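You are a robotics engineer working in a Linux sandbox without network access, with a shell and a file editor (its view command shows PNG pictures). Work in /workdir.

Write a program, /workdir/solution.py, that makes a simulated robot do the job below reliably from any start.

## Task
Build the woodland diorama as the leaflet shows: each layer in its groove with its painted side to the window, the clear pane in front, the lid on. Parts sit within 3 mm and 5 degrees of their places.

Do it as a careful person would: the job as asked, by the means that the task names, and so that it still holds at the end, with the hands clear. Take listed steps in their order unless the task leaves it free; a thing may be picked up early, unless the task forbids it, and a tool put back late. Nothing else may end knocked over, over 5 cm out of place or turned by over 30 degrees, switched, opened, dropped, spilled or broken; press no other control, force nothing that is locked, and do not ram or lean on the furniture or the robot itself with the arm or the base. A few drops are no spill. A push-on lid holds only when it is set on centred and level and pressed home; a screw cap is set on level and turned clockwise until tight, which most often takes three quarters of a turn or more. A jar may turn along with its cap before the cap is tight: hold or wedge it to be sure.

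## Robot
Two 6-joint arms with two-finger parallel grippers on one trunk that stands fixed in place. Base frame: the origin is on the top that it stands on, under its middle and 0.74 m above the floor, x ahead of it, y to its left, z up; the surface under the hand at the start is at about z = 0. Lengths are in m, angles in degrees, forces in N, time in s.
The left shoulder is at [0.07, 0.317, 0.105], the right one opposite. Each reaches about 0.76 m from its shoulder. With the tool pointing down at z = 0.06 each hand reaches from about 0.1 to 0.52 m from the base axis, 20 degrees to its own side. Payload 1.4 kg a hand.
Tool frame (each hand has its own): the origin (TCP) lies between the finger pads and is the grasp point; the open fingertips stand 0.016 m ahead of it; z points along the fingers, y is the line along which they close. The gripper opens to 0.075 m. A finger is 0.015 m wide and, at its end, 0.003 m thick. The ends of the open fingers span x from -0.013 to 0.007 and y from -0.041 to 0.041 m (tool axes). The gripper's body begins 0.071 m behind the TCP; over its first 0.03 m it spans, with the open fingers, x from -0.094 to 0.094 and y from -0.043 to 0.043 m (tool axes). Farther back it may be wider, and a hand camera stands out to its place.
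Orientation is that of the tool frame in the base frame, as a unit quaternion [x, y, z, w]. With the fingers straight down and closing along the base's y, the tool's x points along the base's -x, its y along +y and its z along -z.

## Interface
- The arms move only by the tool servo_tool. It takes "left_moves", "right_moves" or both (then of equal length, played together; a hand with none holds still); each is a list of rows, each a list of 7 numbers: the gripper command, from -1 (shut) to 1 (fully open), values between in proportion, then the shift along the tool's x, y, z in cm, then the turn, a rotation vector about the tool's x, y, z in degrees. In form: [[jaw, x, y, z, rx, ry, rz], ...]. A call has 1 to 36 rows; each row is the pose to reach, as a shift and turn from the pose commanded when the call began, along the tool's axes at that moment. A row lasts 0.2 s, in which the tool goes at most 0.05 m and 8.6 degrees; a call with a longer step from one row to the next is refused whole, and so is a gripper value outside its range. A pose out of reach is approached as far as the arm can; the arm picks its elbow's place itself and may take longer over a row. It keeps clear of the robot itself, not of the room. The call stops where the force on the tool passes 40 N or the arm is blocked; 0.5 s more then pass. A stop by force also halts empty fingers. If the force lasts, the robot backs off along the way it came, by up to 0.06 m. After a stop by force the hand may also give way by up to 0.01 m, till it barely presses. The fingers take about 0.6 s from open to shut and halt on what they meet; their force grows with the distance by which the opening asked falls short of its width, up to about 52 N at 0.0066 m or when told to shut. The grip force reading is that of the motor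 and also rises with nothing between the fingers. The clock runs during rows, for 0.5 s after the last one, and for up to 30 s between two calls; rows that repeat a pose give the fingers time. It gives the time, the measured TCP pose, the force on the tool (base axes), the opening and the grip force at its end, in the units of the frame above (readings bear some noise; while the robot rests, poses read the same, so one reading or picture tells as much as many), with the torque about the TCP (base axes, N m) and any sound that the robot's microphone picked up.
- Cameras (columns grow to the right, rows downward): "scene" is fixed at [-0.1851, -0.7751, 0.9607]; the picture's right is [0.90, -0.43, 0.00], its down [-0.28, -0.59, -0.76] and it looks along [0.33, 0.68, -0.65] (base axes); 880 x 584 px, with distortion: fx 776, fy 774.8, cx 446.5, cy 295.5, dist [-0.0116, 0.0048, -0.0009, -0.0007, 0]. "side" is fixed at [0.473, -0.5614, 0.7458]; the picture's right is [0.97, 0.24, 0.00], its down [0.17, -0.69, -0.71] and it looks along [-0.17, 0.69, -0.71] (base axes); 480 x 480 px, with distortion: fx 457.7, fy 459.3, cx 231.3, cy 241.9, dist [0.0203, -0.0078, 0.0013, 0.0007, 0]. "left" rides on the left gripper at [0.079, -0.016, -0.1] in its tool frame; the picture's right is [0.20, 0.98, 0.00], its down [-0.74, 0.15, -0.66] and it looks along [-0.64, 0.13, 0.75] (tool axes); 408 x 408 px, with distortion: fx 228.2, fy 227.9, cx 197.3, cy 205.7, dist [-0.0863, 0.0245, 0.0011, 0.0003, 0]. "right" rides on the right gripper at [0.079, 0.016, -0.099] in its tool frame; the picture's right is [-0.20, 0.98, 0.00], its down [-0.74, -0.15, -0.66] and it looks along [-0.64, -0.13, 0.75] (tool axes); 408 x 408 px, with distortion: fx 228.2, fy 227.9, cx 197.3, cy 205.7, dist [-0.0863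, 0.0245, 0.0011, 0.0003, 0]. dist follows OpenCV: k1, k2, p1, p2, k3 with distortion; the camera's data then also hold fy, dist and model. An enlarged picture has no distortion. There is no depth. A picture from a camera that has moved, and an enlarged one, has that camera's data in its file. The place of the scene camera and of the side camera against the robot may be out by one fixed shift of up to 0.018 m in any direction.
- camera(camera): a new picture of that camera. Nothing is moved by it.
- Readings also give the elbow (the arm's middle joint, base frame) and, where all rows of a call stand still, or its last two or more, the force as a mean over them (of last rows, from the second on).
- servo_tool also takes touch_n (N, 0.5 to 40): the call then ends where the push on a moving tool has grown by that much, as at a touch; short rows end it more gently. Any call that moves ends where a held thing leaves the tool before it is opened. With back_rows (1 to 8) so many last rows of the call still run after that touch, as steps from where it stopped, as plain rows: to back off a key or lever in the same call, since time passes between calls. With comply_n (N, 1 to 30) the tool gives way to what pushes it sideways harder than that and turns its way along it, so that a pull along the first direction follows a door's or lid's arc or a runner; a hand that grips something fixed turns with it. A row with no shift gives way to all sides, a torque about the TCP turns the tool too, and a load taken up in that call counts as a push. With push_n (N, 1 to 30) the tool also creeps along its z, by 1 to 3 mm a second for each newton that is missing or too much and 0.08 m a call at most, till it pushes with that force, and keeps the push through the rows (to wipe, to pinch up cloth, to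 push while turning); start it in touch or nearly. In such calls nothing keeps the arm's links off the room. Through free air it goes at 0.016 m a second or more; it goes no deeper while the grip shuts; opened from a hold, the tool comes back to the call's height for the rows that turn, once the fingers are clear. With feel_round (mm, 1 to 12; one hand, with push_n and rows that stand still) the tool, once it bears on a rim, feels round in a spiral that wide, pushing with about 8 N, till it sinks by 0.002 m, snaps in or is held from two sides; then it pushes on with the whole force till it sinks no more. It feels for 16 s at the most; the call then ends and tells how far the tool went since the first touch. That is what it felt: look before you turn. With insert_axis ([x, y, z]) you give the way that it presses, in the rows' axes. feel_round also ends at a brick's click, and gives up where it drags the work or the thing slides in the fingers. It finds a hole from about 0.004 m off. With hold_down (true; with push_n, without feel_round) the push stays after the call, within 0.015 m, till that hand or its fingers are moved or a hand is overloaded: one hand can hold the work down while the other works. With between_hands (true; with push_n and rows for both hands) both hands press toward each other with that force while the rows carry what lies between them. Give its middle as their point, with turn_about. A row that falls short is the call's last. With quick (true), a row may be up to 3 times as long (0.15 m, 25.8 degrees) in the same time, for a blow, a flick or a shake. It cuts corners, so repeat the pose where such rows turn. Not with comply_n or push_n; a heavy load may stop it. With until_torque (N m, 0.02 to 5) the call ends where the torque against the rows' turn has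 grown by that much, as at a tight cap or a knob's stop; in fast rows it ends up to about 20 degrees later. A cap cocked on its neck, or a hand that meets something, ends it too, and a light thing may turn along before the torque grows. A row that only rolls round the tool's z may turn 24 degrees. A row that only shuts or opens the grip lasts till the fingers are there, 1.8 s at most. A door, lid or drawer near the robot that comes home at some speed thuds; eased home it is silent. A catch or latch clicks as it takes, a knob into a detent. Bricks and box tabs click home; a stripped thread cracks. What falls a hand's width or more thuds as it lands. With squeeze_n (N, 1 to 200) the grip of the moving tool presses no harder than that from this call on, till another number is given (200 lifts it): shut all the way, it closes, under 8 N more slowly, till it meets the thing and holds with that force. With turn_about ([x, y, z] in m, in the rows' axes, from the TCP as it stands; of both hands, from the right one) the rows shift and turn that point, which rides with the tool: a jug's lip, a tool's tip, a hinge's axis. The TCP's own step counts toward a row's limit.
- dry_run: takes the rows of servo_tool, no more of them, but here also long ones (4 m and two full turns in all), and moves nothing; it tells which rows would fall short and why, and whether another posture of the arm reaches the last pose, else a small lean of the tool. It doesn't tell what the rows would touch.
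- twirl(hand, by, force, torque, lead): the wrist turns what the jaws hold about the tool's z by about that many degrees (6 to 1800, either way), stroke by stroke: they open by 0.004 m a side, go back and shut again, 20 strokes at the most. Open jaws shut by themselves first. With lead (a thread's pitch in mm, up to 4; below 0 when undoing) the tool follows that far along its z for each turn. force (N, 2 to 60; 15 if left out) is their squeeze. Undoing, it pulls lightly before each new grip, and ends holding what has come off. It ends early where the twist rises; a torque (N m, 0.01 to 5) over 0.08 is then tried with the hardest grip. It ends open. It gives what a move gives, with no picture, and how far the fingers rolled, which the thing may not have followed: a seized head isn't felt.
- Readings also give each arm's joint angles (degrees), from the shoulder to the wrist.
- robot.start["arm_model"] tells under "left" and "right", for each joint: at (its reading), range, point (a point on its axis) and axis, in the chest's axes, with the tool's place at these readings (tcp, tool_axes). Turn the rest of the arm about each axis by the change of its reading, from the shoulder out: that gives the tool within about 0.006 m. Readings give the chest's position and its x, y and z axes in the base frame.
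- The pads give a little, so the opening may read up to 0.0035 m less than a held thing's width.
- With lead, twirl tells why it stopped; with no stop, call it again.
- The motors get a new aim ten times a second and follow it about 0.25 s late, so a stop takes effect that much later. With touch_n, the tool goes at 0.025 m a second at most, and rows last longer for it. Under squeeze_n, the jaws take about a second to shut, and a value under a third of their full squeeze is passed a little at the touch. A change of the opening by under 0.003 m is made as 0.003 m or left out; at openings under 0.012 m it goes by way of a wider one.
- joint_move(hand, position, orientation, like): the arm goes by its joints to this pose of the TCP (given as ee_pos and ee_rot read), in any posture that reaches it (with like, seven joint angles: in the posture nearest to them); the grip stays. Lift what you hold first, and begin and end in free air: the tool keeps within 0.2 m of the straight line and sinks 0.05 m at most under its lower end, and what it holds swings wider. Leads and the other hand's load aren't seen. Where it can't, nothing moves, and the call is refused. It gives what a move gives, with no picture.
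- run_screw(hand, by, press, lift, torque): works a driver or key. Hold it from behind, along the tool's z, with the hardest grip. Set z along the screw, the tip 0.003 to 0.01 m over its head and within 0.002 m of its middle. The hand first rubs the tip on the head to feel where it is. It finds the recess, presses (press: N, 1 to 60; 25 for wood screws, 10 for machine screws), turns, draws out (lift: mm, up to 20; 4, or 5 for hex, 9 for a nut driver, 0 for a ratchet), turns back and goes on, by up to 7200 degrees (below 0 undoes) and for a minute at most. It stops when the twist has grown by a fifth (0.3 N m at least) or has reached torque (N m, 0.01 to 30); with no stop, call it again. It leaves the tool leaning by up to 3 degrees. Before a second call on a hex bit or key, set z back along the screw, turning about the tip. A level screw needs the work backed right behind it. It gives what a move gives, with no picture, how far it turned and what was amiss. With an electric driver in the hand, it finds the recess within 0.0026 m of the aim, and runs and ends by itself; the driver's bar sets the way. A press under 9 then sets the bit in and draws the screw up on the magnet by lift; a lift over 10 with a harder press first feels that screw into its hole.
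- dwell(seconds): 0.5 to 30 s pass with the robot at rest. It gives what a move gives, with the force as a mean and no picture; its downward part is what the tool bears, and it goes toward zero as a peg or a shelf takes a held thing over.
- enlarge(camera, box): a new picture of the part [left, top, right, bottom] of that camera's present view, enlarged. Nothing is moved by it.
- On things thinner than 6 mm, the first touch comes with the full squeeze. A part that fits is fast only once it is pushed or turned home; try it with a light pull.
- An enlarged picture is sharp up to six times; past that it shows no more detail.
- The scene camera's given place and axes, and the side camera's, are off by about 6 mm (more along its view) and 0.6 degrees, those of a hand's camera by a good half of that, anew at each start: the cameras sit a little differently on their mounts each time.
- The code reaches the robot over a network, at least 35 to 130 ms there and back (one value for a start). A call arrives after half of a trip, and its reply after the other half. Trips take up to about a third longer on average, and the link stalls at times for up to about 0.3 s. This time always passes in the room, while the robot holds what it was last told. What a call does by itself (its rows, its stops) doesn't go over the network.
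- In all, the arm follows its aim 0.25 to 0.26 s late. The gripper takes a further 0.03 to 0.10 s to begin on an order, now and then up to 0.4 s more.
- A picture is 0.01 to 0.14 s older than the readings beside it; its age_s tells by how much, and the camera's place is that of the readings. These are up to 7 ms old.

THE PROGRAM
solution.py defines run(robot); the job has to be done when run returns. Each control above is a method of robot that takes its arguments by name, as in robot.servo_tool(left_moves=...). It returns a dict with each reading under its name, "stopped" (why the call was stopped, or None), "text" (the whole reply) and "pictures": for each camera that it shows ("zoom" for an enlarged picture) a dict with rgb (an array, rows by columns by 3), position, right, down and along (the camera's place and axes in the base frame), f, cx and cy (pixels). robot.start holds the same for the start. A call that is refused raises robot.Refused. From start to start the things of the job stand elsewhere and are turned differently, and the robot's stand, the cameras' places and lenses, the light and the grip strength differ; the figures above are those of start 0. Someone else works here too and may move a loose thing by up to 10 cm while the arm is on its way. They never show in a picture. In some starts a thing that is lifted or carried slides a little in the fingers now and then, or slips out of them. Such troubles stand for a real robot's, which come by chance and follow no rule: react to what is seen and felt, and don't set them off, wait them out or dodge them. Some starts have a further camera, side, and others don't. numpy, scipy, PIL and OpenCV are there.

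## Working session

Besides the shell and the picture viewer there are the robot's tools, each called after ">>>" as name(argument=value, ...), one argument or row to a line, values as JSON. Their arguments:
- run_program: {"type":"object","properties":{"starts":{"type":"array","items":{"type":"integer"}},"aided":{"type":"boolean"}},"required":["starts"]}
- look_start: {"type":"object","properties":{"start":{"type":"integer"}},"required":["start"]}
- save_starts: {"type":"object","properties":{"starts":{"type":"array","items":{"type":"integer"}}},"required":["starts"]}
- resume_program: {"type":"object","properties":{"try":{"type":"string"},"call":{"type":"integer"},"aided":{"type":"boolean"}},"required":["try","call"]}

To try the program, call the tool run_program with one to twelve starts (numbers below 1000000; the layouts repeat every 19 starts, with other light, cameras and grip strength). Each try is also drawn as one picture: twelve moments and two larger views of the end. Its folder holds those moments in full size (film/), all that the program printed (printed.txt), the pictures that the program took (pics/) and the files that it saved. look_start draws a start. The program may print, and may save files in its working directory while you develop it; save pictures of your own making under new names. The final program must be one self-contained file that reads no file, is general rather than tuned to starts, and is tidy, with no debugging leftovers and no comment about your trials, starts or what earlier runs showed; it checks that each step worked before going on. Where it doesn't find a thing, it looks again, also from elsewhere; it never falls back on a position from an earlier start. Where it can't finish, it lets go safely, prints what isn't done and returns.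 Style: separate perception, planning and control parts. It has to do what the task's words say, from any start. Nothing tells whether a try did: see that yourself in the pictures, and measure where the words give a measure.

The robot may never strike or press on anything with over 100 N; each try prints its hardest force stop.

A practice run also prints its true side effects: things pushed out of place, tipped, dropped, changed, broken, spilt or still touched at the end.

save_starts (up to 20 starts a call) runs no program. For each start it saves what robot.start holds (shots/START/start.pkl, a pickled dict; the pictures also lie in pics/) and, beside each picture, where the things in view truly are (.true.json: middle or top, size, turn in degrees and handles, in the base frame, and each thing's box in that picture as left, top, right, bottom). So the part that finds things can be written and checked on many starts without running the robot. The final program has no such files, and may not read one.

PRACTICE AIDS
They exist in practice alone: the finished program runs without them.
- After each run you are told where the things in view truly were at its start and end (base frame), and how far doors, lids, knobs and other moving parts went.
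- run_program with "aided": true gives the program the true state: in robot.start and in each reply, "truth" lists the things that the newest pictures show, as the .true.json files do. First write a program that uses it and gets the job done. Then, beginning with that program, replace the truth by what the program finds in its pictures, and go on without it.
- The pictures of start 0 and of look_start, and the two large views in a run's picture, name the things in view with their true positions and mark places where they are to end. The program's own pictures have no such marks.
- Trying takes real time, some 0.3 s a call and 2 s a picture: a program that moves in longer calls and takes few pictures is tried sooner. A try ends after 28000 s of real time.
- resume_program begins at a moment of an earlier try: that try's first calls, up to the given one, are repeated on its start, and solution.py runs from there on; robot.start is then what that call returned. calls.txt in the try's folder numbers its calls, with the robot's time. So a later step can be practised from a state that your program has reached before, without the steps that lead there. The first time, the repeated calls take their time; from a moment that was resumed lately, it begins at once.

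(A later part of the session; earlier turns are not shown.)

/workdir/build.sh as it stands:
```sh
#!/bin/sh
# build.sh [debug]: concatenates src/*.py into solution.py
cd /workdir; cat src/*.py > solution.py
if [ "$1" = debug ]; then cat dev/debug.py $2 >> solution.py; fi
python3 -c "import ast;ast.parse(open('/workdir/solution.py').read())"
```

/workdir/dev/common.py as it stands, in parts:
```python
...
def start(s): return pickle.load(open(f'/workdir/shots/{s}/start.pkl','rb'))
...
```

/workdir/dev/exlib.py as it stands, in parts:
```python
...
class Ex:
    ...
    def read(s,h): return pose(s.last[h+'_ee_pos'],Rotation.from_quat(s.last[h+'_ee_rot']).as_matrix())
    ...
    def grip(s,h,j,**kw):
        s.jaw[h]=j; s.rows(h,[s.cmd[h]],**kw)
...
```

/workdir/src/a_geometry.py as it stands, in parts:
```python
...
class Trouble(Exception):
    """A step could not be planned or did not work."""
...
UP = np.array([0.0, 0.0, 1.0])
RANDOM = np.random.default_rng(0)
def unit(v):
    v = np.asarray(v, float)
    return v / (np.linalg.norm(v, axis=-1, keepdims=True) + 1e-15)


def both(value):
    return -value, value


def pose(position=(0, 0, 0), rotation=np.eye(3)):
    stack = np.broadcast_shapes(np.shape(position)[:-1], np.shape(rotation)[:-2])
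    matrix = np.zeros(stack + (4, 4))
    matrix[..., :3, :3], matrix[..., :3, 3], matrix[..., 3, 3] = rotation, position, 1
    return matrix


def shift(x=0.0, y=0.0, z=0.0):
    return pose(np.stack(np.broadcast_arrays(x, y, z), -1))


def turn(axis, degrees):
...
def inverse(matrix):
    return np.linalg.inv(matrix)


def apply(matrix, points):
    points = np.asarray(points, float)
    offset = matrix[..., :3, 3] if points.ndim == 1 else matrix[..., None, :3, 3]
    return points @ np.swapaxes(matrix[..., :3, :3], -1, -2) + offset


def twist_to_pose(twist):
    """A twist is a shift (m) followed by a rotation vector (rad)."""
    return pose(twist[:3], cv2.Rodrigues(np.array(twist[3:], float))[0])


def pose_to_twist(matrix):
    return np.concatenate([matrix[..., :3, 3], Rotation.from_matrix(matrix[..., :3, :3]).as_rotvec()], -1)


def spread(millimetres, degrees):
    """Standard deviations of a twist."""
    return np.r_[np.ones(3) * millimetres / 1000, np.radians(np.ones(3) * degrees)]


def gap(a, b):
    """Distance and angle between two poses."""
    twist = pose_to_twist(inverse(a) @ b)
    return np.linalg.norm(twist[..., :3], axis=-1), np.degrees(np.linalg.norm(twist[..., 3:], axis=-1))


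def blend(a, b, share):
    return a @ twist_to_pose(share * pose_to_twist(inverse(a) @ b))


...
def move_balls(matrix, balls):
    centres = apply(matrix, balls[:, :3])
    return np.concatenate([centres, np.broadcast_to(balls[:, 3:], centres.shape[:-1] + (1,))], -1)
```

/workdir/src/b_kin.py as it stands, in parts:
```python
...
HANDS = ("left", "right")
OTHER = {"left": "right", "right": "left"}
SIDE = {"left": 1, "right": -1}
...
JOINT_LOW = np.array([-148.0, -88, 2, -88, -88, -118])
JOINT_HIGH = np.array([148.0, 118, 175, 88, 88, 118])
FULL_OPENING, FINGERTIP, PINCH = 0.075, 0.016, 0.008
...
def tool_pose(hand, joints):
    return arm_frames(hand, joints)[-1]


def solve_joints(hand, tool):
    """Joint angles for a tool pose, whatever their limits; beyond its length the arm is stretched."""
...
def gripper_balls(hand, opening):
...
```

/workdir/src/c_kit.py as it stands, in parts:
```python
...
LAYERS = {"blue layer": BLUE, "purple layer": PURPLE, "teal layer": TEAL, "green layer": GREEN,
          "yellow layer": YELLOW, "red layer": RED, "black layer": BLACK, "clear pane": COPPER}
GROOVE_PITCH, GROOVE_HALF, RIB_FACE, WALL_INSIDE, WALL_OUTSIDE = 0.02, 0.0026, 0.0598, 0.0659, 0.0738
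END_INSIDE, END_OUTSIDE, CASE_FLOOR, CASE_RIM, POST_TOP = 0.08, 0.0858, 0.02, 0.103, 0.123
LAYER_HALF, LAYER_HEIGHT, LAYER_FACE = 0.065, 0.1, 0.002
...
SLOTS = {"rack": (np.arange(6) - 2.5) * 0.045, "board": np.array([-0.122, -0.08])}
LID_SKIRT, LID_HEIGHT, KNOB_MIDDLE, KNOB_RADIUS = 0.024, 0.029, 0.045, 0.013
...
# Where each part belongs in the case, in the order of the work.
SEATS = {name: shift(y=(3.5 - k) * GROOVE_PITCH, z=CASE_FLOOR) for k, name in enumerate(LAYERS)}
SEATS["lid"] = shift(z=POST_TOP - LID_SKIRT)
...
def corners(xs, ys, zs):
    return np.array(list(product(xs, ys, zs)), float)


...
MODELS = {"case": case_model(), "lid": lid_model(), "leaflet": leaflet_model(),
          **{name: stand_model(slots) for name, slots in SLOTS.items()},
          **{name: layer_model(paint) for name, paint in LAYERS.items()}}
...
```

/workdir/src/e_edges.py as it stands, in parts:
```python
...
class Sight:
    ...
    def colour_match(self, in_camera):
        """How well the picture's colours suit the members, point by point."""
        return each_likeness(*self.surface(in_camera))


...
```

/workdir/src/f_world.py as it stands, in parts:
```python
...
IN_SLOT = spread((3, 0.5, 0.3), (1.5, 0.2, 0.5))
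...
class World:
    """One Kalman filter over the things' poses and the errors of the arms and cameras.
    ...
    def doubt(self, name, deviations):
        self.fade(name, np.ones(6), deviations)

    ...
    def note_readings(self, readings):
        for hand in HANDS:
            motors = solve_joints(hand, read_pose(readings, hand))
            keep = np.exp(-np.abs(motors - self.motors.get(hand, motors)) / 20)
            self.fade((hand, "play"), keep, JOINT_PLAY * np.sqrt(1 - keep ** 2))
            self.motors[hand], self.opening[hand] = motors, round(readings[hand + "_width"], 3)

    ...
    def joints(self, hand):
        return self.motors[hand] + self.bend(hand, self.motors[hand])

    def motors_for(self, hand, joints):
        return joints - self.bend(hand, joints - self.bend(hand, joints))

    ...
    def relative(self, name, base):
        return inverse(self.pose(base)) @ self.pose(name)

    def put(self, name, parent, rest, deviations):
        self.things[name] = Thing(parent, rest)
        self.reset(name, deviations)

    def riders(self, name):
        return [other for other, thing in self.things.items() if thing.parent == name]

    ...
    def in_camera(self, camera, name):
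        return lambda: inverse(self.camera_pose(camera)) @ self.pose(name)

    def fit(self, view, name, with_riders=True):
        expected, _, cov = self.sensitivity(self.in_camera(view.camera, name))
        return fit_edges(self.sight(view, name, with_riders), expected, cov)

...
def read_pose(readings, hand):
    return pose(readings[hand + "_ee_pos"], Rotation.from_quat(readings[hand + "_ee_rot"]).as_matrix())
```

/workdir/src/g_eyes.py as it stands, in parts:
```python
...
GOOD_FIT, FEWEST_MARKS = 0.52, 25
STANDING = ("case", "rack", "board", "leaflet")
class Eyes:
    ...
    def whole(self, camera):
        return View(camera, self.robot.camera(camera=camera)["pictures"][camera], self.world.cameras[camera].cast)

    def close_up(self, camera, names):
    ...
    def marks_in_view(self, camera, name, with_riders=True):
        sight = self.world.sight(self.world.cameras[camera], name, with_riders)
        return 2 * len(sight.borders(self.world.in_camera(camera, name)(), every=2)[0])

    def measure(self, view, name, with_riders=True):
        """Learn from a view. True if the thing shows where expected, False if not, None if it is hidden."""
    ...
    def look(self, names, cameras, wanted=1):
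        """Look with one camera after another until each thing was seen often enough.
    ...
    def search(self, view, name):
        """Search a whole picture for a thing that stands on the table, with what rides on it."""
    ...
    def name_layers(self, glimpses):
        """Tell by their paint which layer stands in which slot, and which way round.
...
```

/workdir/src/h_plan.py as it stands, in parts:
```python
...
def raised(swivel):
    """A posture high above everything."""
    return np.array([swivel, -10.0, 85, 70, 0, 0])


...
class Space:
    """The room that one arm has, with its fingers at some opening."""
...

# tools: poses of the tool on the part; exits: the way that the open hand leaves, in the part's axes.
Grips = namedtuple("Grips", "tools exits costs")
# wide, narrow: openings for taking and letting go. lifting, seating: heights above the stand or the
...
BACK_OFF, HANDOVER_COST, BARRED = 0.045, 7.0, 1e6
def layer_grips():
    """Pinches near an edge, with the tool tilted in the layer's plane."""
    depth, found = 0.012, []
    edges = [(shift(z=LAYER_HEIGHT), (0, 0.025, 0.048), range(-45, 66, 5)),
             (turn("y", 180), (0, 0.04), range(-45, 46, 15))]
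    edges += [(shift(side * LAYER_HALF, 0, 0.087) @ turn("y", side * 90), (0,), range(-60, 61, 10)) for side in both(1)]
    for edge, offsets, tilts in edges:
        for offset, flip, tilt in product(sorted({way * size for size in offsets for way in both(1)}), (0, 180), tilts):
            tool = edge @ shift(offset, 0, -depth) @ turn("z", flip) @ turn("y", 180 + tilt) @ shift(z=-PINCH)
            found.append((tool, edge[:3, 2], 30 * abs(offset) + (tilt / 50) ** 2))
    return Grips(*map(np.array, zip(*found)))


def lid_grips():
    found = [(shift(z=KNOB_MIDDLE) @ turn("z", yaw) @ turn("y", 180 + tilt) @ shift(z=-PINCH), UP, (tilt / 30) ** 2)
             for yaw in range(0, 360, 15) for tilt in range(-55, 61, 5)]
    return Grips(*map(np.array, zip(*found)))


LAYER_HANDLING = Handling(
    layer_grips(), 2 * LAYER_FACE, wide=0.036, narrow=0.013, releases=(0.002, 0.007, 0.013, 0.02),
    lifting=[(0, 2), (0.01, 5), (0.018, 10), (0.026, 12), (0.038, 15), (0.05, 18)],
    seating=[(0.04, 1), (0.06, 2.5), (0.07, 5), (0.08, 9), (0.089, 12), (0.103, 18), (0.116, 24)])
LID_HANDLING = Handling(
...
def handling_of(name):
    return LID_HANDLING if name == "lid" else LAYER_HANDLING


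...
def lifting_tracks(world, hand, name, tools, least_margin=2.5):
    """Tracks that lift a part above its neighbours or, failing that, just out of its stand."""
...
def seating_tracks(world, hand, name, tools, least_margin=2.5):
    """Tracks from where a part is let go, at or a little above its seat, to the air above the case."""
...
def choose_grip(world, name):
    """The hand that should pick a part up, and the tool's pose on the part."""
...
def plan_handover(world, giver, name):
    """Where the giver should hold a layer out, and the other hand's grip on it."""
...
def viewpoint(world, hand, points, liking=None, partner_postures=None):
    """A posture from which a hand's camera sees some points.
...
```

```bash
cd /workdir && python3 - <<'E'
import re
def sub(f,a,b):
    s=open('src/'+f).read(); assert s.count(a)==1,(f,a,s.count(a)); open('src/'+f,'w').write(s.replace(a,b))
sub('c_kit.py',"END_INSIDE, END_OUTSIDE, CASE_FLOOR, CASE_RIM, POST_TOP = 0.08, 0.0858, 0.02, 0.103, 0.123",
 "END_INSIDE, END_OUTSIDE, CASE_FLOOR, GROOVE_BOTTOM, CASE_RIM, POST_TOP = 0.08, 0.0858, 0.02, 0.0215, 0.103, 0.123")
sub('c_kit.py',"GROOVE_PITCH, z=CASE_FLOOR)","GROOVE_PITCH, z=GROOVE_BOTTOM)")
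sub('h_plan.py','''# tools: poses of the tool on the part; exits: the way that the open hand leaves, in the part's axes.
Grips = namedtuple("Grips", "tools exits costs")''','''# tools: poses of the tool on the part.
Grips = namedtuple("Grips", "tools costs")''')
sub('h_plan.py',"found.append((tool, edge[:3, 2], 30","found.append((tool, 30")
sub('h_plan.py','''    found = [(shift(z=KNOB_MIDDLE) @ turn("z", yaw) @ turn("y", 180 + tilt) @ shift(z=-PINCH), UP, (tilt / 30) ** 2)
             for yaw in range(0, 360, 15) for tilt in range(-55, 61, 5)]
    return Grips(*map(np.array, zip(*found)))''','''    """Pinches on the knob that keep the gripper off the rest of the lid."""
    yaws, tilts = np.array(list(product(range(0, 360, 15), range(-60, 61, 5)))).T
    tools = shift(z=KNOB_MIDDLE) @ turn("z", yaws) @ turn("y", 180 + tilts) @ shift(z=-PINCH)
    balls = move_balls(tools, gripper_balls("left", 2 * KNOB_RADIUS))
    clear = (balls[..., 2] - balls[..., 3]).min(1) > LID_HEIGHT + 0.004
    return Grips(tools[clear], (tilts[clear] / 30) ** 2)''')
sub('h_plan.py','''    lifting=[(0, 2), (0.01, 5), (0.018, 10), (0.026, 12), (0.038, 15), (0.05, 18)],
    seating=[(0.04, 1), (0.06, 2.5), (0.07, 5), (0.08, 9), (0.089, 12), (0.103, 18), (0.116, 24)])''',
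'''    lifting=[(0, 0), (0.016, 0), (0.022, 3), (0.029, 9), (0.039, 15), (0.05, 18)],
    seating=[(0.04, 1), (0.06, 2.5), (0.071, 5.5), (0.08, 9), (0.088, 12), (0.102, 18), (0.115, 24)])''')
E
cat > dev/sub.py <<'E'
def sub(f,a,b):
    import glob
    f=glob.glob('/workdir/src/'+f+'*')[0] if '/' not in f else f
    s=open(f).read(); assert s.count(a)==1,(f,a,s.count(a)); open(f,'w').write(s.replace(a,b))
E
cd dev; export OMP_NUM_THREADS=1 OPENBLAS_NUM_THREADS=1; (python3 t_plan.py 0 1 2 3 5 6 7 8 9 > /tmp/p1.txt &  python3 t_plan.py 10 11 12 13 14 15 16 17 18 > /tmp/p2.txt; wait); cat /tmp/p1.txt /tmp/p2.txt
```

```text
 0 | l f1 t-10 (0,88) 9 | r f1 t70 (53,87) 2 | r f1 t45 (0,88) 3 | l f1 t-5 (25,88) 8 | r f1 t70 (53,87) 2 | l f1 t-5 (0,88) 5 | r f1 t70 (53,87) 1 | r f1 t40 (0,88) 2 | r f1 t40 (0,45) 2 10s
 1 | l f0 t10 (25,88) 9 | r f1 t70 (53,87) 2 | l f0 t70 (-53,87) 1 | l f0 t15 (48,88) 7 | r f1 t70 (53,87) 2 | l f0 t15 (48,88) 7 | r f1 t70 (53,87) 1 | l f0 t35 (0,88) 2 | r f1 t30 (0,45) 1 7s
 2 | r f1 t35 (0,88) 3 | r f1 t35 (0,88) 2 | r f0 t5 (25,88) 99/13 | l f0 t70 (-53,87) 2 | r f1 t35 (0,88) 3 | l f0 t70 (-53,87) 1 | r f1 t35 (-25,88) 2 | r f0 t0 (48,88) 99/14 | r f1 t15 (0,45) 0 6s
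 3 | l f0 t25 (25,88) 4 | l f0 t15 (48,88) 10 | l f0 t70 (-53,87) 1 | l f0 t25 (48,88) 6 | l f0 t20 (25,88) 4 | l f0 t20 (25,88) 3 | l f0 t20 (25,88) 4 | l f0 t40 (0,88) 2 | r f1 t25 (0,45) 1 8s
 5 | l f0 t45 (-25,88) 4 | r f1 t35 (-48,88) 5 | r f0 t0 (0,88) 9 | l f0 t70 (-53,87) 2 | l f0 t45 (0,88) 3 | l f0 t70 (-53,87) 1 | l f0 t50 (-53,87) 2 | r f0 t0 (48,88) 99/14 | r f0 t15 (0,45) 0 6s
 6 | l f1 t-15 (48,88) 10 | r f1 t70 (53,87) 2 | r f1 t45 (0,88) 3 | l f1 t-5 (25,88) 9 | r f1 t70 (53,87) 2 | l f1 t-5 (0,88) 6 | r f1 t70 (53,87) 1 | r f1 t40 (0,88) 2 | r f1 t40 (0,45) 2 9s
 7 | l f0 t60 (-53,87) 3 | r f1 t25 (-48,88) 6 | r f0 t25 (48,88) 7 | l f0 t70 (-53,87) 1 | l f0 t70 (-53,87) 1 | l f0 t70 (-53,87) 1 | l f0 t45 (-25,88) 5 | r f0 t5 (48,88) 99/14 | r f0 t15 (0,45) 0 4s
 8 | r f1 t70 (53,87) 5 | l f1 t5 (-48,88) 99/13 | l f0 t45 (0,88) 4 | l f1 t-10 (48,88) 11 | r f1 t70 (53,87) 2 | r f1 t70 (53,87) 1 | r f1 t70 (53,87) 1 | r f1 t40 (0,88) 2 | r f1 t35 (0,45) 1 8s
 9 | l f0 t60 (-53,87) 3 | r f1 t30 (-48,88) 6 | l f0 t80 (-53,87) 7 | l f0 t70 (-53,87) 1 | l f0 t70 (-53,87) 1 | l f0 t70 (-53,87) 1 | l f0 t45 (-25,88) 4 | r f0 t-5 (-48,88) 10 | r f0 t15 (0,45) 0 5s
10 | l f1 t-25 (48,88) 12 | r f1 t70 (53,87) 1 | r f1 t45 (0,88) 3 | l f1 t-10 (48,88) 8 | r f1 t60 (53,87) 4 | l f1 t-10 (0,88) 5 | r f1 t70 (53,87) 1 | r f1 t40 (0,88) 2 | r f1 t40 (0,45) 2 8s
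11 | l f0 t45 (-25,88) 3 | l f0 t45 (0,88) 3 | r f0 t-5 (0,88) 10 | l f0 t70 (-53,87) 1 | l f0 t70 (-53,87) 1 | l f0 t70 (-53,87) 1 | l f0 t70 (-53,87) 1 | r f0 t0 (48,88) 99/14 | r f1 t15 (0,45) 0 4s
12 | r f1 t70 (53,87) 5 | r f1 t70 (53,87) 4 | r f1 t35 (0,88) 2 | r f1 t80 (53,87) 6 | r f1 t70 (53,87) 2 | r f1 t80 (53,87) 4 | r f1 t80 (53,87) 4 | r f1 t30 (0,88) 1 | r f1 t25 (0,45) 1 9s
13 | l f1 t-25 (0,88) 99/13 | r f1 t70 (53,87) 2 | r f1 t45 (0,88) 4 | l f1 t-10 (0,88) 12/11 | l f1 t-15 (48,88) 9 | l f1 t-10 (48,88) 7 | l f1 t-5 (0,88) 6 | r f1 t45 (0,88) 3 | r f1 t40 (0,45) 2 6s
14 | l f0 t15 (0,88) 5 | l f0 t15 (25,88) 9 | l f0 t70 (-53,87) 1 | l f0 t-10 (-48,88) 99/14 | l f0 t25 (48,88) 4 | l f0 t25 (48,88) 5 | l f0 t25 (48,88) 4 | l f0 t40 (0,88) 2 | r f1 t30 (0,45) 1 8s
15 | l f0 t10 (25,88) 7 | r f1 t70 (53,87) 2 | l f0 t60 (-53,87) 2 | l f0 t10 (25,88) 7 | r f1 t80 (53,87) 5 | l f0 t15 (48,88) 6 | r f1 t70 (53,87) 1 | l f0 t30 (0,88) 1 | r f1 t25 (0,45) 1 7s
16 | l f1 t-25 (0,88) 10 | r f1 t70 (53,87) 1 | l f0 t45 (25,88) 5 | l f1 t-15 (48,88) 8 | l f1 t-10 (0,88) 6 | l f1 t-10 (0,88) 5 | r f1 t70 (53,87) 1 | r f1 t40 (0,88) 2 | l f0 t40 (0,45) 2 8s
17 | r f1 t45 (0,88) 2 | r f1 t35 (-25,88) 2 | r f1 t10 (-48,88) 11 | l f0 t70 (-53,87) 2 | r f1 t40 (0,88) 2 | l f0 t70 (-53,87) 1 | l f0 t60 (-53,87) 2 | r f0 t0 (48,88) 99/14 | r f1 t20 (0,45) 0 6s
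18 | l f0 t45 (0,88) 4 | l f0 t45 (-25,88) 3 | l f0 t80 (-53,87) 5 | l f0 t70 (-53,87) 2 | l f0 t40 (-53,87) 3 | l f0 t70 (-53,87) 1 | l f0 t50 (-53,87) 2 | r f0 t0 (48,88) 99/14 | r f0 t15 (0,45) 0 6s
```

```bash
cd /workdir && cat > src/i_arms.py <<'E'


# ======================================================================
# Control: moving the arms so that their true poses are the wanted ones
# ======================================================================

# How far a joint trails its command while it moves, and at most while it sticks.
JOINT_FRICTION = np.array([0.05, 0.18, 0.1, 0.38, 0.42, 0.5])
JOINT_STICTION = np.array([0.3, 0.5, 0.6, 0.8, 0.8, 0.8])
BRISK, CAREFUL, GENTLE = (0.04, 7.0), (0.015, 4.0), (0.005, 1.5)


class Stopped(Trouble):
    """The robot ended a move early."""


class Arms:
    def __init__(self, robot, world):
        self.robot, self.world, self.readings = robot, world, robot.start
        self.aim = {hand: read_pose(robot.start, hand) for hand in HANDS}
        self.jaw = dict.fromkeys(HANDS, 1.0)
        self.trim = {hand: np.zeros(6) for hand in HANDS}

    def send(self, hand, aims, **options):
        """Command a row for each of some poses."""
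        for first in range(0, len(aims), 36):
            batch = np.array(aims[first:first + 36])
            twists = pose_to_twist(inverse(self.aim[hand]) @ batch)
            rows = np.c_[np.full(len(batch), self.jaw[hand]), 100 * twists[:, :3], np.degrees(twists[:, 3:])]
            try:
                self.readings = self.robot.servo_tool(**{hand + "_moves": rows.tolist()}, **options)
            except self.robot.Refused as refusal:
                raise Trouble(f"a move of the {hand} arm was refused: {refusal}") from None
            self.world.note_readings(self.readings)
            self.aim[hand] = batch[-1]
            if self.readings["stopped"]:
                self.aim[hand], self.trim[hand] = read_pose(self.readings, hand), np.zeros(6)
                raise Stopped(f"the {hand} arm was stopped: {self.readings['stopped']}")

    def strain(self, hand):
        """How far something holds the soft arm off its command."""
        return gap(self.aim[hand], read_pose(self.readings, hand))[0]

    def follow(self, hand, path, pace, **options):
        """Go through true postures; pace is the longest shift and turn of a row."""
        path = np.array([self.world.motors[hand], *self.world.motors_for(hand, np.array(path))])
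        dense = np.concatenate([np.linspace(a, b, 30, endpoint=False) for a, b in zip(path, path[1:])] + [path[-1:]])
        tools = tool_pose(hand, dense)
        effort = np.r_[0, np.cumsum(np.max(np.transpose(gap(tools[:-1], tools[1:])) / pace, 1) + 1e-6)]
        ease = np.minimum.reduce([np.full(len(effort), 1.0), 0.35 + effort / 2, 0.25 + (effort[-1] - effort) / 2])
        clock = np.r_[0, np.cumsum(np.diff(effort) / ease[1:])]
        ticks = np.linspace(0, clock[-1], int(clock[-1]) + 2)
        motors = np.array([np.interp(ticks, clock, joint) for joint in dense.T]).T
        lead = JOINT_FRICTION * np.tanh(np.diff(motors, axis=0) / 0.04)
        aims = list(tool_pose(hand, (motors[1:] + lead + self.trim[hand]).clip(JOINT_LOW, JOINT_HIGH)))
        bridge = int(max(np.divide(gap(self.aim[hand], aims[0]), BRISK))) + 1
        lead_in = [blend(self.aim[hand], aims[0], k / bridge) for k in range(1, bridge)]
        self.send(hand, lead_in + aims + aims[-1:] * 2, **options)

    def travel(self, hand, joints):
        """Go to a posture by a path that keeps clear of everything."""
        self.trim[hand] = np.zeros(6)
        space = Space(self.world, hand, self.world.opening[hand])
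        self.follow(hand, space.path(self.world.joints(hand), joints)[1:], BRISK)

    def glide(self, hand, tools, pace, **options):
        """Take the tool through some poses in straight lines."""
        tools = [self.world.pose(hand), *tools]
        steps = [blend(a, b, share) for a, b in zip(tools, tools[1:]) for share in (0.25, 0.5, 0.75, 1)]
        self.follow(hand, solve_joints(hand, np.array(steps)), pace, **options)

    def settle(self, hand, tool, points=((0, 0, 0),)):
        """Work against friction and load until some points, in the tool's frame, are in place. Gives their miss."""
        wanted = self.world.motors_for(hand, solve_joints(hand, tool))
        for gain in 0.8, 0.6, 0.5, 0.5, 0:
            miss = np.linalg.norm(apply(tool, points) - apply(self.world.pose(hand), points), axis=1).max()
            lag = solve_joints(hand, self.aim[hand]) - self.world.motors[hand]
            self.trim[hand] = lag - lag.clip(-JOINT_STICTION, JOINT_STICTION)
            if miss < 0.0023 - 0.0015 * gain or not gain:
                return miss
            motors = self.world.motors[hand] + lag + (gain * (wanted - self.world.motors[hand])).clip(-2, 2)
            self.send(hand, [tool_pose(hand, motors.clip(JOINT_LOW, JOINT_HIGH))] * 3)

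    def open_to(self, hand, opening):
        self.jaw[hand], self.trim[hand] = 2 * opening / FULL_OPENING - 1, np.zeros(6)
        self.send(hand, [self.aim[hand]] * 2)
E
cat > src/j_job.py <<'E'


# ======================================================================
# Control: the job, step by step
# ======================================================================

ATTEMPTS, MOST_STRAIN = 7, 0.007
NUDGED = spread((2, 2, 0), (0, 0, 1))


class Job:
    def __init__(self, robot):
        self.world = World(robot.start)
        self.eyes, self.arms = Eyes(robot, self.world), Arms(robot, self.world)
        self.done = []

    def outline(self, name, at=None):
        return apply(self.world.pose(name) if at is None else at, MODELS[name].bounds)

    def cameras(self, first):
        return [first, OTHER[first], *self.eyes.fixed]

    def survey(self):
        """Find everything. Seeing it from several postures also tells how the arms are bent."""
        world, eyes, arms = self.world, self.eyes, self.arms
        for camera in eyes.fixed:
            eyes.take_in(world.cameras[camera])
        for hand in HANDS:
            above = solve_joints(hand, shift(z=0.025) @ world.pose(hand))
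            arms.follow(hand, [above, raised(above[0])], BRISK)
        for camera in eyes.fixed:
            eyes.take_in(eyes.whole(camera))
        for y, hand in product((0.2, 0.45, 0.0), HANDS):
            if world.missing or "leaflet" not in world.things:
                patch = corners((0.2, 0.45), SIDE[hand] * y + np.array(both(0.1)), (0, 0.1))
                arms.travel(hand, viewpoint(world, hand, patch, lambda ways: 2 * ways[:, 2]))
                eyes.take_in(eyes.whole(hand))
        if world.missing:
            raise Trouble("not found: " + ", ".join(world.missing))
        glimpses = []
        for hand in HANDS:
            for name in sorted(["case", *SLOTS], key=lambda name: -SIDE[hand] * world.pose(name)[1, 3])[:2]:
                self.point_camera(hand, name)
                view = eyes.whole(hand)
                eyes.take_in(view, name)
                glimpses.append((view, copy.deepcopy(world)))
        for camera, name in product(eyes.fixed, SLOTS):
            if eyes.marks_in_view(camera, name) > 4 * FEWEST_MARKS:
                view = eyes.close_up(camera, [name] + world.riders(name))
                if eyes.measure(view, name):
                    glimpses.append((view, copy.deepcopy(world)))
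        eyes.name_layers(glimpses)

    def point_camera(self, hand, name, slant=0.8):
        world = self.world
        wanted = unit(UP - slant * world.pose(name)[:3, 1])
        points = np.concatenate([self.outline(part) for part in [name] + world.riders(name)])
        self.arms.travel(hand, viewpoint(world, hand, points, lambda ways: 3 * ways @ wanted))

    def views_of(self, name):
        """Pictures from the cameras as they stand, then from elsewhere."""
        world, eyes = self.world, self.eyes
        near = "left" if world.pose(name)[1, 3] > 0 else "right"
        yield from map(eyes.whole, self.cameras(near))
        for slant, hand in product((0.8, 0.1), (near, OTHER[near])):
            if world.riders(hand):
                self.arms.travel(hand, raised(SIDE[hand] * 20))
            else:
                self.point_camera(hand, name, slant)
            yield from map(eyes.whole, [hand, *eyes.fixed])

    def locate(self, name):
        """Make sure where a thing stands, and search for it if it was moved."""
        self.world.doubt(name, NUDGED)
        self.world.missing.add(name)
        if not any(self.eyes.measure(view, name, 4 * FEWEST_MARKS) or self.eyes.search(view, name)
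                   for view in self.views_of(name)):
            raise Trouble(f"the {name} is not to be found")
        self.world.missing.discard(name)

    def holder(self, name):
        parent = self.world.things[name].parent
        return parent if parent in HANDS else None

    def holds(self, hand, name):
        short = handling_of(name).width - self.arms.readings[hand + "_width"]
        return -0.003 < short < 0.0037 and self.arms.readings[hand + "_width"] > 0.0015

    def post_watcher(self, hand, name, tool, postures=()):
        """Put the other hand out of the way, where its camera will see the part go into the case."""
        world = self.world
        entry = world.pose("case") @ SEATS[name] @ shift(z=handling_of(name).seating[-3][0])
        points = np.r_[self.outline(name, entry), self.outline("case")[1::2]]
        ends = [world.joints(hand), *postures, solve_joints(hand, entry @ tool)]
        passing = np.concatenate([np.linspace(a, b, 4) for a, b in zip(ends, ends[1:])])
        front = -entry[:3, 1]
        self.arms.travel(OTHER[hand], viewpoint(world, OTHER[hand], points,
                                                lambda ways: 3 * (ways @ front).clip(None, 0.65), passing))

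    def close_on(self, hand, name):
        """Shut the fingers on a part, and make sure that it is between them."""
        world = self.world
        before = world.relative(name, hand)
        self.arms.open_to(hand, 0.0)
        if not self.holds(hand, name):
            raise Trouble(f"the fingers missed the {name}")
        if name == "lid":
            knob = apply(before, (0, 0, KNOB_MIDDLE))
            world.put(name, hand, shift(y=-knob[1]) @ before, spread(2, 3))
        else:
            normal = before[:3, 1]
            flat = twist_to_pose(np.r_[0, 0, 0, np.cross(normal, (0, np.sign(normal[1]), 0))]) @ before
            world.put(name, hand, shift(y=-flat[1, 3]) @ flat, spread((2, 0.3, 2), (0.3, 1, 0.4)))

    def confirm(self, names, cameras, wanted=1):
        for name, seen in zip(names, self.eyes.look(names, cameras, wanted)):
            if not seen:
                raise Trouble(f"the {name} is not where it was expected")

    def pick(self, name):
        """Take a part from its stand. If that fails, the part is left there and the hand withdraws."""
        world, arms, handling = self.world, self.arms, handling_of(name)
        hand, tool = choose_grip(world, name)
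        stand, free = world.things[name], len(handling.lifting) - 1
        group = [stand.parent, name] if stand.parent else [name]
        track = lifting_track(world, hand, name, tool)
        if seating_track(world, hand, name, tool) is None:
            arms.travel(OTHER[hand], raised(0))
        else:
            self.post_watcher(hand, name, tool, solve_joints(hand, track[[0, -1]]))
        arms.open_to(hand, handling.wide)
        arms.travel(hand, solve_joints(hand, track[free]))
        world.doubt(group[0], NUDGED)
        self.confirm(group, self.cameras(hand))
        track = lifting_track(world, hand, name, tool)
        try:
            arms.glide(hand, track[free::-1], CAREFUL)
            self.confirm(group, self.cameras(hand))
            track = lifting_track(world, hand, name, tool)
            arms.settle(hand, track[0])
            self.close_on(hand, name)
            arms.glide(hand, track[1:4], GENTLE)
            if arms.strain(hand) > MOST_STRAIN:
                arms.glide(hand, track[2::-1], GENTLE)
                raise Trouble(f"the {name} sticks in its stand")
        except Trouble:
            arms.open_to(hand, handling.wide)
            if self.holder(name):
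                world.put(name, *stand, IN_SLOT)
            arms.glide(hand, track[3:free + 1], CAREFUL)
            raise
        arms.glide(hand, track[4:], CAREFUL)

    def watch(self, name, cameras, beside=(), wanted=2):
        """Measure a held part, which may have slid in the fingers, and the things beside it."""
        self.world.doubt_grip(name)
        self.confirm([*beside, name], cameras, wanted)

    def hand_over(self, name):
        """Pass a layer to the other hand, in the air between the arms."""
        world, arms, giver, wide = self.world, self.arms, self.holder(name), LAYER_HANDLING.wide
        taker = OTHER[giver]
        place, tool = plan_handover(world, giver, name)
        arms.open_to(taker, wide)
        arms.travel(taker, raised(SIDE[taker] * 10))
        arms.travel(giver, solve_joints(giver, place @ world.relative(giver, name)))
        arms.travel(taker, solve_joints(taker, place @ tool @ shift(z=-BACK_OFF)))
        self.watch(name, self.cameras(giver), wanted=3)
        try:
            arms.glide(taker, world.pose(name) @ tool @ shift(z=[-BACK_OFF, 0]), CAREFUL)
            self.watch(name, self.cameras(giver))
            arms.settle(taker, world.pose(name) @ tool)
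            self.close_on(taker, name)
        finally:
            empty = OTHER[self.holder(name)]
            arms.open_to(empty, wide)
            arms.glide(empty, [world.pose(empty) @ shift(z=-BACK_OFF)], CAREFUL)
        arms.travel(giver, raised(SIDE[giver] * 10))

    def way_in(self, hand, name):
        track = seating_track(self.world, hand, name, self.world.relative(hand, name))
        if track is None:
            raise Trouble(f"this grip does not take the {name} to its place")
        return track

    def off_seat(self, name):
        """How far the part's lower corners are from their places, in the case's axes."""
        feet = MODELS[name].feet
        return apply(self.world.relative(name, "case"), feet) - apply(SEATS[name], feet)

    def seat(self, name):
        """Lower a held part into its place under the cameras, and let go."""
        world, arms, hand, handling = self.world, self.arms, self.holder(name), handling_of(name)
        cameras = self.cameras(OTHER[hand])
        self.post_watcher(hand, name, world.relative(hand, name))
        arms.travel(hand, solve_joints(hand, self.way_in(hand, name)[-1]))
        world.doubt("case", NUDGED)
        self.watch(name, cameras, ["case"])
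        arms.glide(hand, self.way_in(hand, name)[:-4:-1], GENTLE)
        try:
            track = self.way_in(hand, name)
            self.watch(name, cameras, ["case"])
            track = self.way_in(hand, name)
            arms.settle(hand, track[-3], apply(world.relative(name, hand), MODELS[name].feet))
            arms.glide(hand, track[-4:-6:-1], GENTLE)
            self.watch(name, cameras, ["case"])
            if (np.abs(self.off_seat(name)) > (0.004, 0.003, handling.seating[-4][0] - 0.003)).any():
                raise Trouble(f"the {name} caught on the rim")
            track = self.way_in(hand, name)
        except Trouble:
            arms.glide(hand, track[-3:], CAREFUL)
            raise
        arms.glide(hand, track[-6::-1], GENTLE)
        arms.open_to(hand, handling.narrow)
        world.put(name, "case", SEATS[name], spread((0.7, 0.5, 5), (0.5, 1, 0.3)))
        arms.glide(hand, track[1:3], CAREFUL)

    def check_seated(self, name):
        self.confirm(["case", name], [*HANDS, *self.eyes.fixed], 2)
        if np.abs(self.off_seat(name)).max() > 0.0028:
            raise Trouble(f"the {name} is not home")

    def take_stock(self, name):
        """After some trouble, find out anew where things are."""
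        hand = self.holder(name)
        if hand and not self.holds(hand, name):
            raise SystemError("dropped")
        for thing in self.world.riders(None):
            if thing == "case" or thing == self.world.things[name].parent:
                self.locate(thing)

    def install(self, name):
        world = self.world
        if world.things[name].parent not in ("case", *HANDS):
            self.pick(name)
        for _ in range(2):
            hand = self.holder(name)
            if hand and name in LAYERS and seating_track(world, hand, name, world.relative(hand, name)) is None:
                self.hand_over(name)
        if self.holder(name):
            self.seat(name)
        self.check_seated(name)

    def build(self):
        self.survey()
        for name in SEATS:
            for attempt in range(ATTEMPTS):
                try:
                    if attempt:
                        self.take_stock(name)
                    self.install(name)
                    self.done.append(name)
                    break
                except Trouble as trouble:
                    print(f"Setback: {trouble}.")
            else:
                raise Trouble(f"the {name} could not be put in place")
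        for hand in HANDS:
            self.arms.travel(hand, raised(SIDE[hand] * 10))


def run(robot):
    Job(robot).build()
E
cd dev; python3 - <<'E'
from sub import sub
sub('c_',"""        self.middle, self.radius =""","""        self.feet = apply(blocks[0][0], corners(*map(both, blocks[0][1])))[::2]
        self.middle, self.radius =""")
sub('f_',"""        self.things, self.motors, self.opening = {}, {}, {}
""","""        self.things, self.missing, self.motors, self.opening = {}, {"case", *SLOTS}, {}, {}
""")
sub('f_',"""    def value(self, key):""","""    def doubt_grip(self, name):
        \"\"\"A held part may have slid between the fingers, or swung about the pinch.\"\"\"
        pinch = self.relative(self.things[name].parent, name) @ shift(z=PINCH)
        slides = spread((1.5, 0.5, 1.5), (2, 6, 4)) if name == "lid" else spread((3, 0.1, 3), (0.1, 5, 0.1))
        twists = np.array([pose_to_twist(pinch @ twist_to_pose(slide) @ inverse(pinch)) for slide in np.diag(slides / 100)])
        self.cov[np.ix_(self.places[name], self.places[name])] += 1e4 * twists.T @ twists

    def value(self, key):""")
sub('f_',"""    def sight(self, view, name, with_riders=True):""","""    def sight(self, view, name):""")
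sub('f_',"[name] + self.riders(name) * with_riders]","[name] + self.riders(name)]")
sub('f_',"def fit(self, view, name, with_riders=True):","def fit(self, view, name):")
sub('f_',"self.sight(view, name, with_riders), expected","self.sight(view, name), expected")
sub('g_',"""    def marks_in_view(self, camera, name, with_riders=True):
        sight = self.world.sight(self.world.cameras[camera], name, with_riders)""","""    def marks_in_view(self, camera, name):
        sight = self.world.sight(self.world.cameras[camera], name)""")
sub('g_',"def measure(self, view, name, with_riders=True):","def measure(self, view, name, fewest_marks=FEWEST_MARKS):")
sub('g_',"""        fit = self.world.fit(view, name, with_riders)
        if fit.count < FEWEST_MARKS:""","""        fit = self.world.fit(view, name)
        if fit.count < fewest_marks:""")
sub('g_',"""            vars(self.world).update(vars(trial))
        return best is not None
""","""            trial.missing.discard(name)
            vars(self.world).update(vars(trial))
        return best is not None

    def take_in(self, view, first=None):
        \"\"\"Measure the standing things that are known, and search the view for the others.\"\"\"
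        known = sorted(set(STANDING) & set(self.world.things), key=lambda name: (name != first, STANDING.index(name)))
        moved = [name for name in known if self.measure(view, name, 2 * FEWEST_MARKS) is False and name != "leaflet"]
        for name in STANDING:
            if name in moved or name not in known:
                self.search(view, name)
""")
sub('h_',"""    if not {"case", *SLOTS} <= set(world.things):""","""    if world.missing:""")
sub('h_',"""@lru_cache(maxsize=None)
def meeting_places():""","""def lifting_track(world, hand, name, tool):
    \"\"\"The tool's poses for lifting a part with a chosen grip.\"\"\"
    track = lifting_tracks(world, hand, name, tool[None], -1)[1][0]
    if track is None:
        raise Trouble(f"the {name} is out of reach")
    return track @ tool


def seating_track(world, hand, name, tool):
    \"\"\"The tool's poses for seating a part with a chosen grip, from the last to the first, or None.\"\"\"
    track = seating_tracks(world, hand, name, tool[None], 0.5)[1][0]
    return None if track is None else track @ tool


@lru_cache(maxsize=None)
def meeting_places():""")
sub('h_',"""    lifting=[(0, 0), (0.015, 0), (0.03, 4), (0.05, 10)], seating=[(0.02, 0), (0.03, 1), (0.037, 3), (0.044, 6)])""",
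"""    lifting=[(0, 0), (0.01, 0), (0.018, 0), (0.025, 2), (0.035, 5), (0.05, 10)],
    seating=[(0.008, 0), (0.016, 0), (0.024, 0), (0.031, 1), (0.04, 3), (0.05, 6)])""")
E
cat > debug.py <<'E'


# ---- debug harness (development only)
import pickle, time, traceback, builtins
np.set_printoptions(precision=1, suppress=True, linewidth=200)
_LOG=[]; _T0=time.time(); _J={'notes':[]}; _F=open('debug.txt','w')
def print(*a):
    builtins.print(*a,file=_F,flush=True)
    if str(a[0]).startswith(('Setback','Not done','Gave')): _J['notes'].append(str(a[0]).replace('Setback: ','').replace('the ','')[:60])
def _tw(m): return np.round(pose_to_twist(m)*[1000,1000,1000,57.3,57.3,57.3],1)+0.0
def _wrap(cls,name,after=None,before=None):
    f=getattr(cls,name,None)
    if f is None: return
    def g(self,*a,**k):
        if before: before(self,*a,**k)
        r=f(self,*a,**k)
        if after: after(self,r,*a,**k)
        return r
    setattr(cls,name,g)
_views={}
def _fit(w,f,view,name,*a,**k):
    if not hasattr(view,'_d'): view._d=dict(camera=view.camera,cast=view.cast,jpg=cv2.imencode('.jpg',view.rgb,[1,92,cv2.IMWRITE_JPEG_SAMPLING_FACTOR,cv2.IMWRITE_JPEG_SAMPLING_FACTOR_444])[1],pose=view.pose,focal=view.focal,centre=view.centre,dist=view.dist)
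    st=RANDOM.bit_generator.state
    c=w.sight(view,name).colour_match(f.pose) if f.count else []
    RANDOM.bit_generator.state=st
    print(f'    fit#{len(_LOG)} {view.camera} {name} {f.score:.2f} n{f.count} c{np.mean(c) if len(c) else -1:.2f}/{len(c)}',_tw(inverse(w.in_camera(view.camera,name)())@f.pose))
    _LOG.append(dict(view=view._d,name=name,fit=tuple(f),world=_snap(w),call=_J['n']))
def _snap(w): return dict(mean=w.mean.copy(),cov=w.cov.astype(np.float32),places=dict(w.places),things={k:tuple(v) for k,v in w.things.items()},missing=set(w.missing),motors=dict(w.motors),opening=dict(w.opening),mounts=w.mounts)
_wrap(World,'fit',_fit)
_wrap(Job,'__init__',lambda j,r,*a:_J.update(j=j))
_ALL=[c for c in list(globals().values()) if isinstance(c,type) and c.__name__ in('Job','Scout','Hands','Builder')]
for _c in _ALL:
  for _n in ('survey','pick','seat','hand_over','take_stock','press_home','locate','set_down','stand_up','check_seated','find_part','pick_up','finish'):
    _wrap(_c,_n,before=lambda j,*a,_n=_n,**k:print(f'{_n} {[x for x in a if isinstance(x,str)]} t={j.arms.readings["time_s"]} real={time.time()-_T0:.0f} call={_J["n"]}'))
  _wrap(_c,'watch',lambda j,r,name,*a,**k:print('  off seat',_tw(inverse(SEATS[name])@j.world.relative(name,'case')),'in hand',_tw(twist_to_pose(j.world.value(name)))))
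  def _grip(j,r,hand,name):
    t=j.world.relative(hand,name); print('  grip',hand,'pinch',apply(t,[0,0,PINCH])*1000,'z',t[:3,2].round(2).tolist(),'w',j.arms.readings[hand+'_width'],j.arms.readings[hand+'_grasp_force'])
  _wrap(_c,'close_on',_grip)
  _wrap(_c,'check_seated',lambda j,r,name:(print('  SEATED',name,_tw(inverse(SEATS[name])@j.world.relative(name,'case')))))
  _wrap(_c,'survey',lambda j,r:[print('  ',n,t.parent,_tw(j.world.relative(n,t.parent))) for n,t in j.world.things.items()])
_wrap(Arms,'settle',lambda s,r,*a,**k:print(f'  settled {r*1000:.1f} in',_J['n']-_J['s']),lambda *a,**k:_J.update(s=_J['n']))
class _Spy:
    def __init__(s,r): s._r=r; _J['n']=0; _J['calls']=[]
    def __getattr__(s,n):
        f=getattr(s._r,n)
        if n in('start','Refused'): return f
        def g(**k):
            z=f(**k); _J['n']+=1
            if n=='servo_tool':
                h='left' if 'left_moves' in k else 'right'; a=_J['j'].arms; row=np.array(k[h+'_moves'][-1]); aim=a.aim[h]@twist_to_pose(np.r_[row[1:4]/100,np.radians(row[4:])])
                print(f'      call{_J["n"]} {h} rows{len(k[h+"_moves"])} lag',solve_joints(h,aim)-solve_joints(h,read_pose(z,h)),f'strain {gap(aim,read_pose(z,h))[0]*1000:.1f}','F',z[h+'_ft_force'],'w',z[h+'_width'],z['stopped'] or '')
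                extra=[l for l in z['text'].split('\n') if not l.startswith(('left_','right_','chest','time_s','truth')) and l.strip() and 'joints allow' not in l]
                if extra: print('      TEXT',' / '.join(extra)[:400])
                _J['calls'].append((k,aim,{a:b for a,b in z.items() if a not in('pictures','text')},_J['n']))
            if z.get('truth') and z.get('pictures'): _J.setdefault('truth',[]).append((_J['n'],z['truth']))
            return z
        return g
_run=run
def run(robot):
    try: _run(_Spy(robot))
    except Exception as e: print(traceback.format_exc()[-900:]); _J['notes'].append('EXC '+repr(e)[:100])
    w=_J['j'].world
    for h in HANDS: print(h,*[f'{k} {np.round(w.value((h,k)),2).tolist()}' for k in ('offset','sag','slack')],_tw(twist_to_pose(w.value((h,'mount')))))
    pickle.dump(dict(log=_LOG,calls=_J['calls'],truth=_J.get('truth'),end=_snap(w),start={k:v for k,v in robot.start.items()}),open('log.pkl','wb'))
    builtins.print(f'done={len(_J["j"].done)} real={time.time()-_T0:.0f} cpu={time.process_time():.0f} calls={_J["n"]}',' | '.join(_J['notes'])[-500:])
E
cd ..; ./build.sh debug; df -h /workdir | tail -1; du -sh runs/008_start3/*
```

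```text
/dev/vda        252G  1.9G   80G   3% /
4.0K	runs/008_start3/calls.txt
3.3M	runs/008_start3/film
1.5M	runs/008_start3/film.png
36M	runs/008_start3/log.pkl
14M	runs/008_start3/pics
28K	runs/008_start3/printed.txt
84K	runs/008_start3/solution.py
```

>>> run_program(
  starts=[3,2],
)

```text
start 3: the program ran to its end; ended at 334 s after 215 calls; force stops 0; side effects: none; picture: runs/010_start3/film.png
truly, at the start (base frame, m): diorama case middle [0.274, 0.119, 0.062], turned -62.0 degrees; blue sky layer middle [0.36, 0.37, 0.058], turned -86.0 degrees; purple mountain layer middle [0.226, 0.361, 0.058], turned -86.0 degrees; teal hill layer middle [0.258, -0.228, 0.058], turned -79.0 degrees; green fir layer middle [0.45, 0.376, 0.058], turned -86.0 degrees; yellow fence layer middle [0.315, 0.367, 0.058], turned -86.0 degrees; red toadstool layer middle [0.405, 0.373, 0.058], turned -86.0 degrees; black bough layer middle [0.27, 0.364, 0.058], turned -86.0 degrees; clear pane middle [0.217, -0.236, 0.058], turned -79.0 degrees; skylight lid middle [0.378, -0.205, 0.036], turned -79.0 degrees; lid board middle [0.337, -0.213, 0.014], turned -79.0 degrees; layer rack middle [0.338, 0.368, 0.014], turned -86.0 degrees; floral paper pad middle [0.63, -0.325, 0.006], turned -88.0 degrees; door lever middle [-0.111, 0.772, 0.281], turned to -0.0 degrees (shut 0.0, open 40.0)
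truly, at the end (base frame, m): diorama case middle [0.274, 0.119, 0.062], turned -62.0 degrees; blue sky layer middle [0.335, 0.153, 0.072], turned -62.0 degrees; purple mountain layer middle [0.318, 0.142, 0.072], turned -62.0 degrees; teal hill layer middle [0.3, 0.133, 0.072], turned -62.0 degrees; green fir layer middle [0.282, 0.124, 0.072], turned -62.0 degrees; yellow fence layer middle [0.265, 0.115, 0.072], turned -62.0 degrees; red toadstool layer middle [0.247, 0.105, 0.072], turned -62.0 degrees; black bough layer middle [0.23, 0.095, 0.072], turned -62.0 degrees; clear pane middle [0.217, -0.236, 0.058], turned -79.0 degrees; skylight lid middle [0.378, -0.205, 0.036], turned -79.0 degrees; lid board middle [0.337, -0.213, 0.014], turned -79.0 degrees; layer rack middle [0.339, 0.369, 0.014], turned -86.0 degrees; diorama leaflet middle [0.618, 0.158, 0.133], turned -93.0 degrees
truly, parts that move: door lever turns from 0 (shut) to 40 (open) degrees: -0 at the start, -0 to -0 on the way, -0 at the end
done=7 real=368 cpu=61 calls=215 right hand has nowhere to look from. | right hand has nowhere to look from. | right hand has nowhere to look from. | right hand has nowhere to look from. | right hand has nowhere to look from. | right hand has nowhere to look from. | right hand has nowhere to look from. | EXC Trouble('the clear pane could not be put in place')

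start 2: the program ran to its end; ended at 77 s after 47 calls; force stops 0; side effects: none; picture: runs/010_start2/film.png
truly, at the start (base frame, m): diorama case middle [0.261, -0.261, 0.062], turned -119.0 degrees; blue sky layer middle [0.265, 0.12, 0.058], turned -87.0 degrees; purple mountain layer middle [0.13, 0.114, 0.058], turned -87.0 degrees; teal hill layer middle [0.151, -0.528, 0.058], turned -92.0 degrees; green fir layer middle [0.355, 0.125, 0.058], turned -87.0 degrees; yellow fence layer middle [0.22, 0.118, 0.058], turned -87.0 degrees; red toadstool layer middle [0.31, 0.122, 0.058], turned -87.0 degrees; black bough layer middle [0.175, 0.116, 0.058], turned -87.0 degrees; clear pane middle [0.109, -0.527, 0.058], turned -92.0 degrees; skylight lid middle [0.273, -0.533, 0.036], turned -92.0 degrees; diorama leaflet middle [0.519, -0.247, 0.133], turned -93.0 degrees; ledger paper pad middle [0.53, 0.26, 0.006], turned -93.0 degrees; layer rack middle [0.243, 0.119, 0.014], turned -87.0 degrees; lid board middle [0.231, -0.532, 0.014], turned -92.0 degrees; floral paper pad middle [0.53, -0.625, 0.006], turned -88.0 degrees
truly, at the end (base frame, m): diorama case middle [0.261, -0.261, 0.062], turned -119.0 degrees; blue sky layer middle [0.265, 0.12, 0.058], turned -87.0 degrees; purple mountain layer middle [0.13, 0.114, 0.058], turned -87.0 degrees; teal hill layer middle [0.151, -0.528, 0.058], turned -92.0 degrees; green fir layer middle [0.355, 0.125, 0.058], turned -87.0 degrees; yellow fence layer middle [0.22, 0.118, 0.058], turned -87.0 degrees; red toadstool layer middle [0.31, 0.122, 0.058], turned -87.0 degrees; black bough layer middle [0.175, 0.116, 0.058], turned -87.0 degrees; clear pane middle [0.109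, -0.527, 0.058], turned -92.0 degrees; skylight lid middle [0.273, -0.533, 0.036], turned -92.0 degrees; layer rack middle [0.243, 0.119, 0.014], turned -87.0 degrees; diorama leaflet middle [0.519, -0.247, 0.133], turned -93.0 degrees; lid board middle [0.231, -0.532, 0.014], turned -92.0 degrees
done=0 real=101 cpu=44 calls=47 left arm was stopped: stopped in row 11 (left hand): arm was | left arm was stopped: stopped in row 3 (left hand): arm was  | left arm was stopped: stopped in row 3 (left hand): arm was  | left arm was stopped: stopped in row 3 (left hand): arm was  | left arm was stopped: stopped in row 3 (left hand): arm was  | left arm was stopped: stopped in row 3 (left hand): arm was  | left arm was stopped: stopped in row 2 (left hand): arm was  | EXC Trouble('the blue layer could not be put in place')
```

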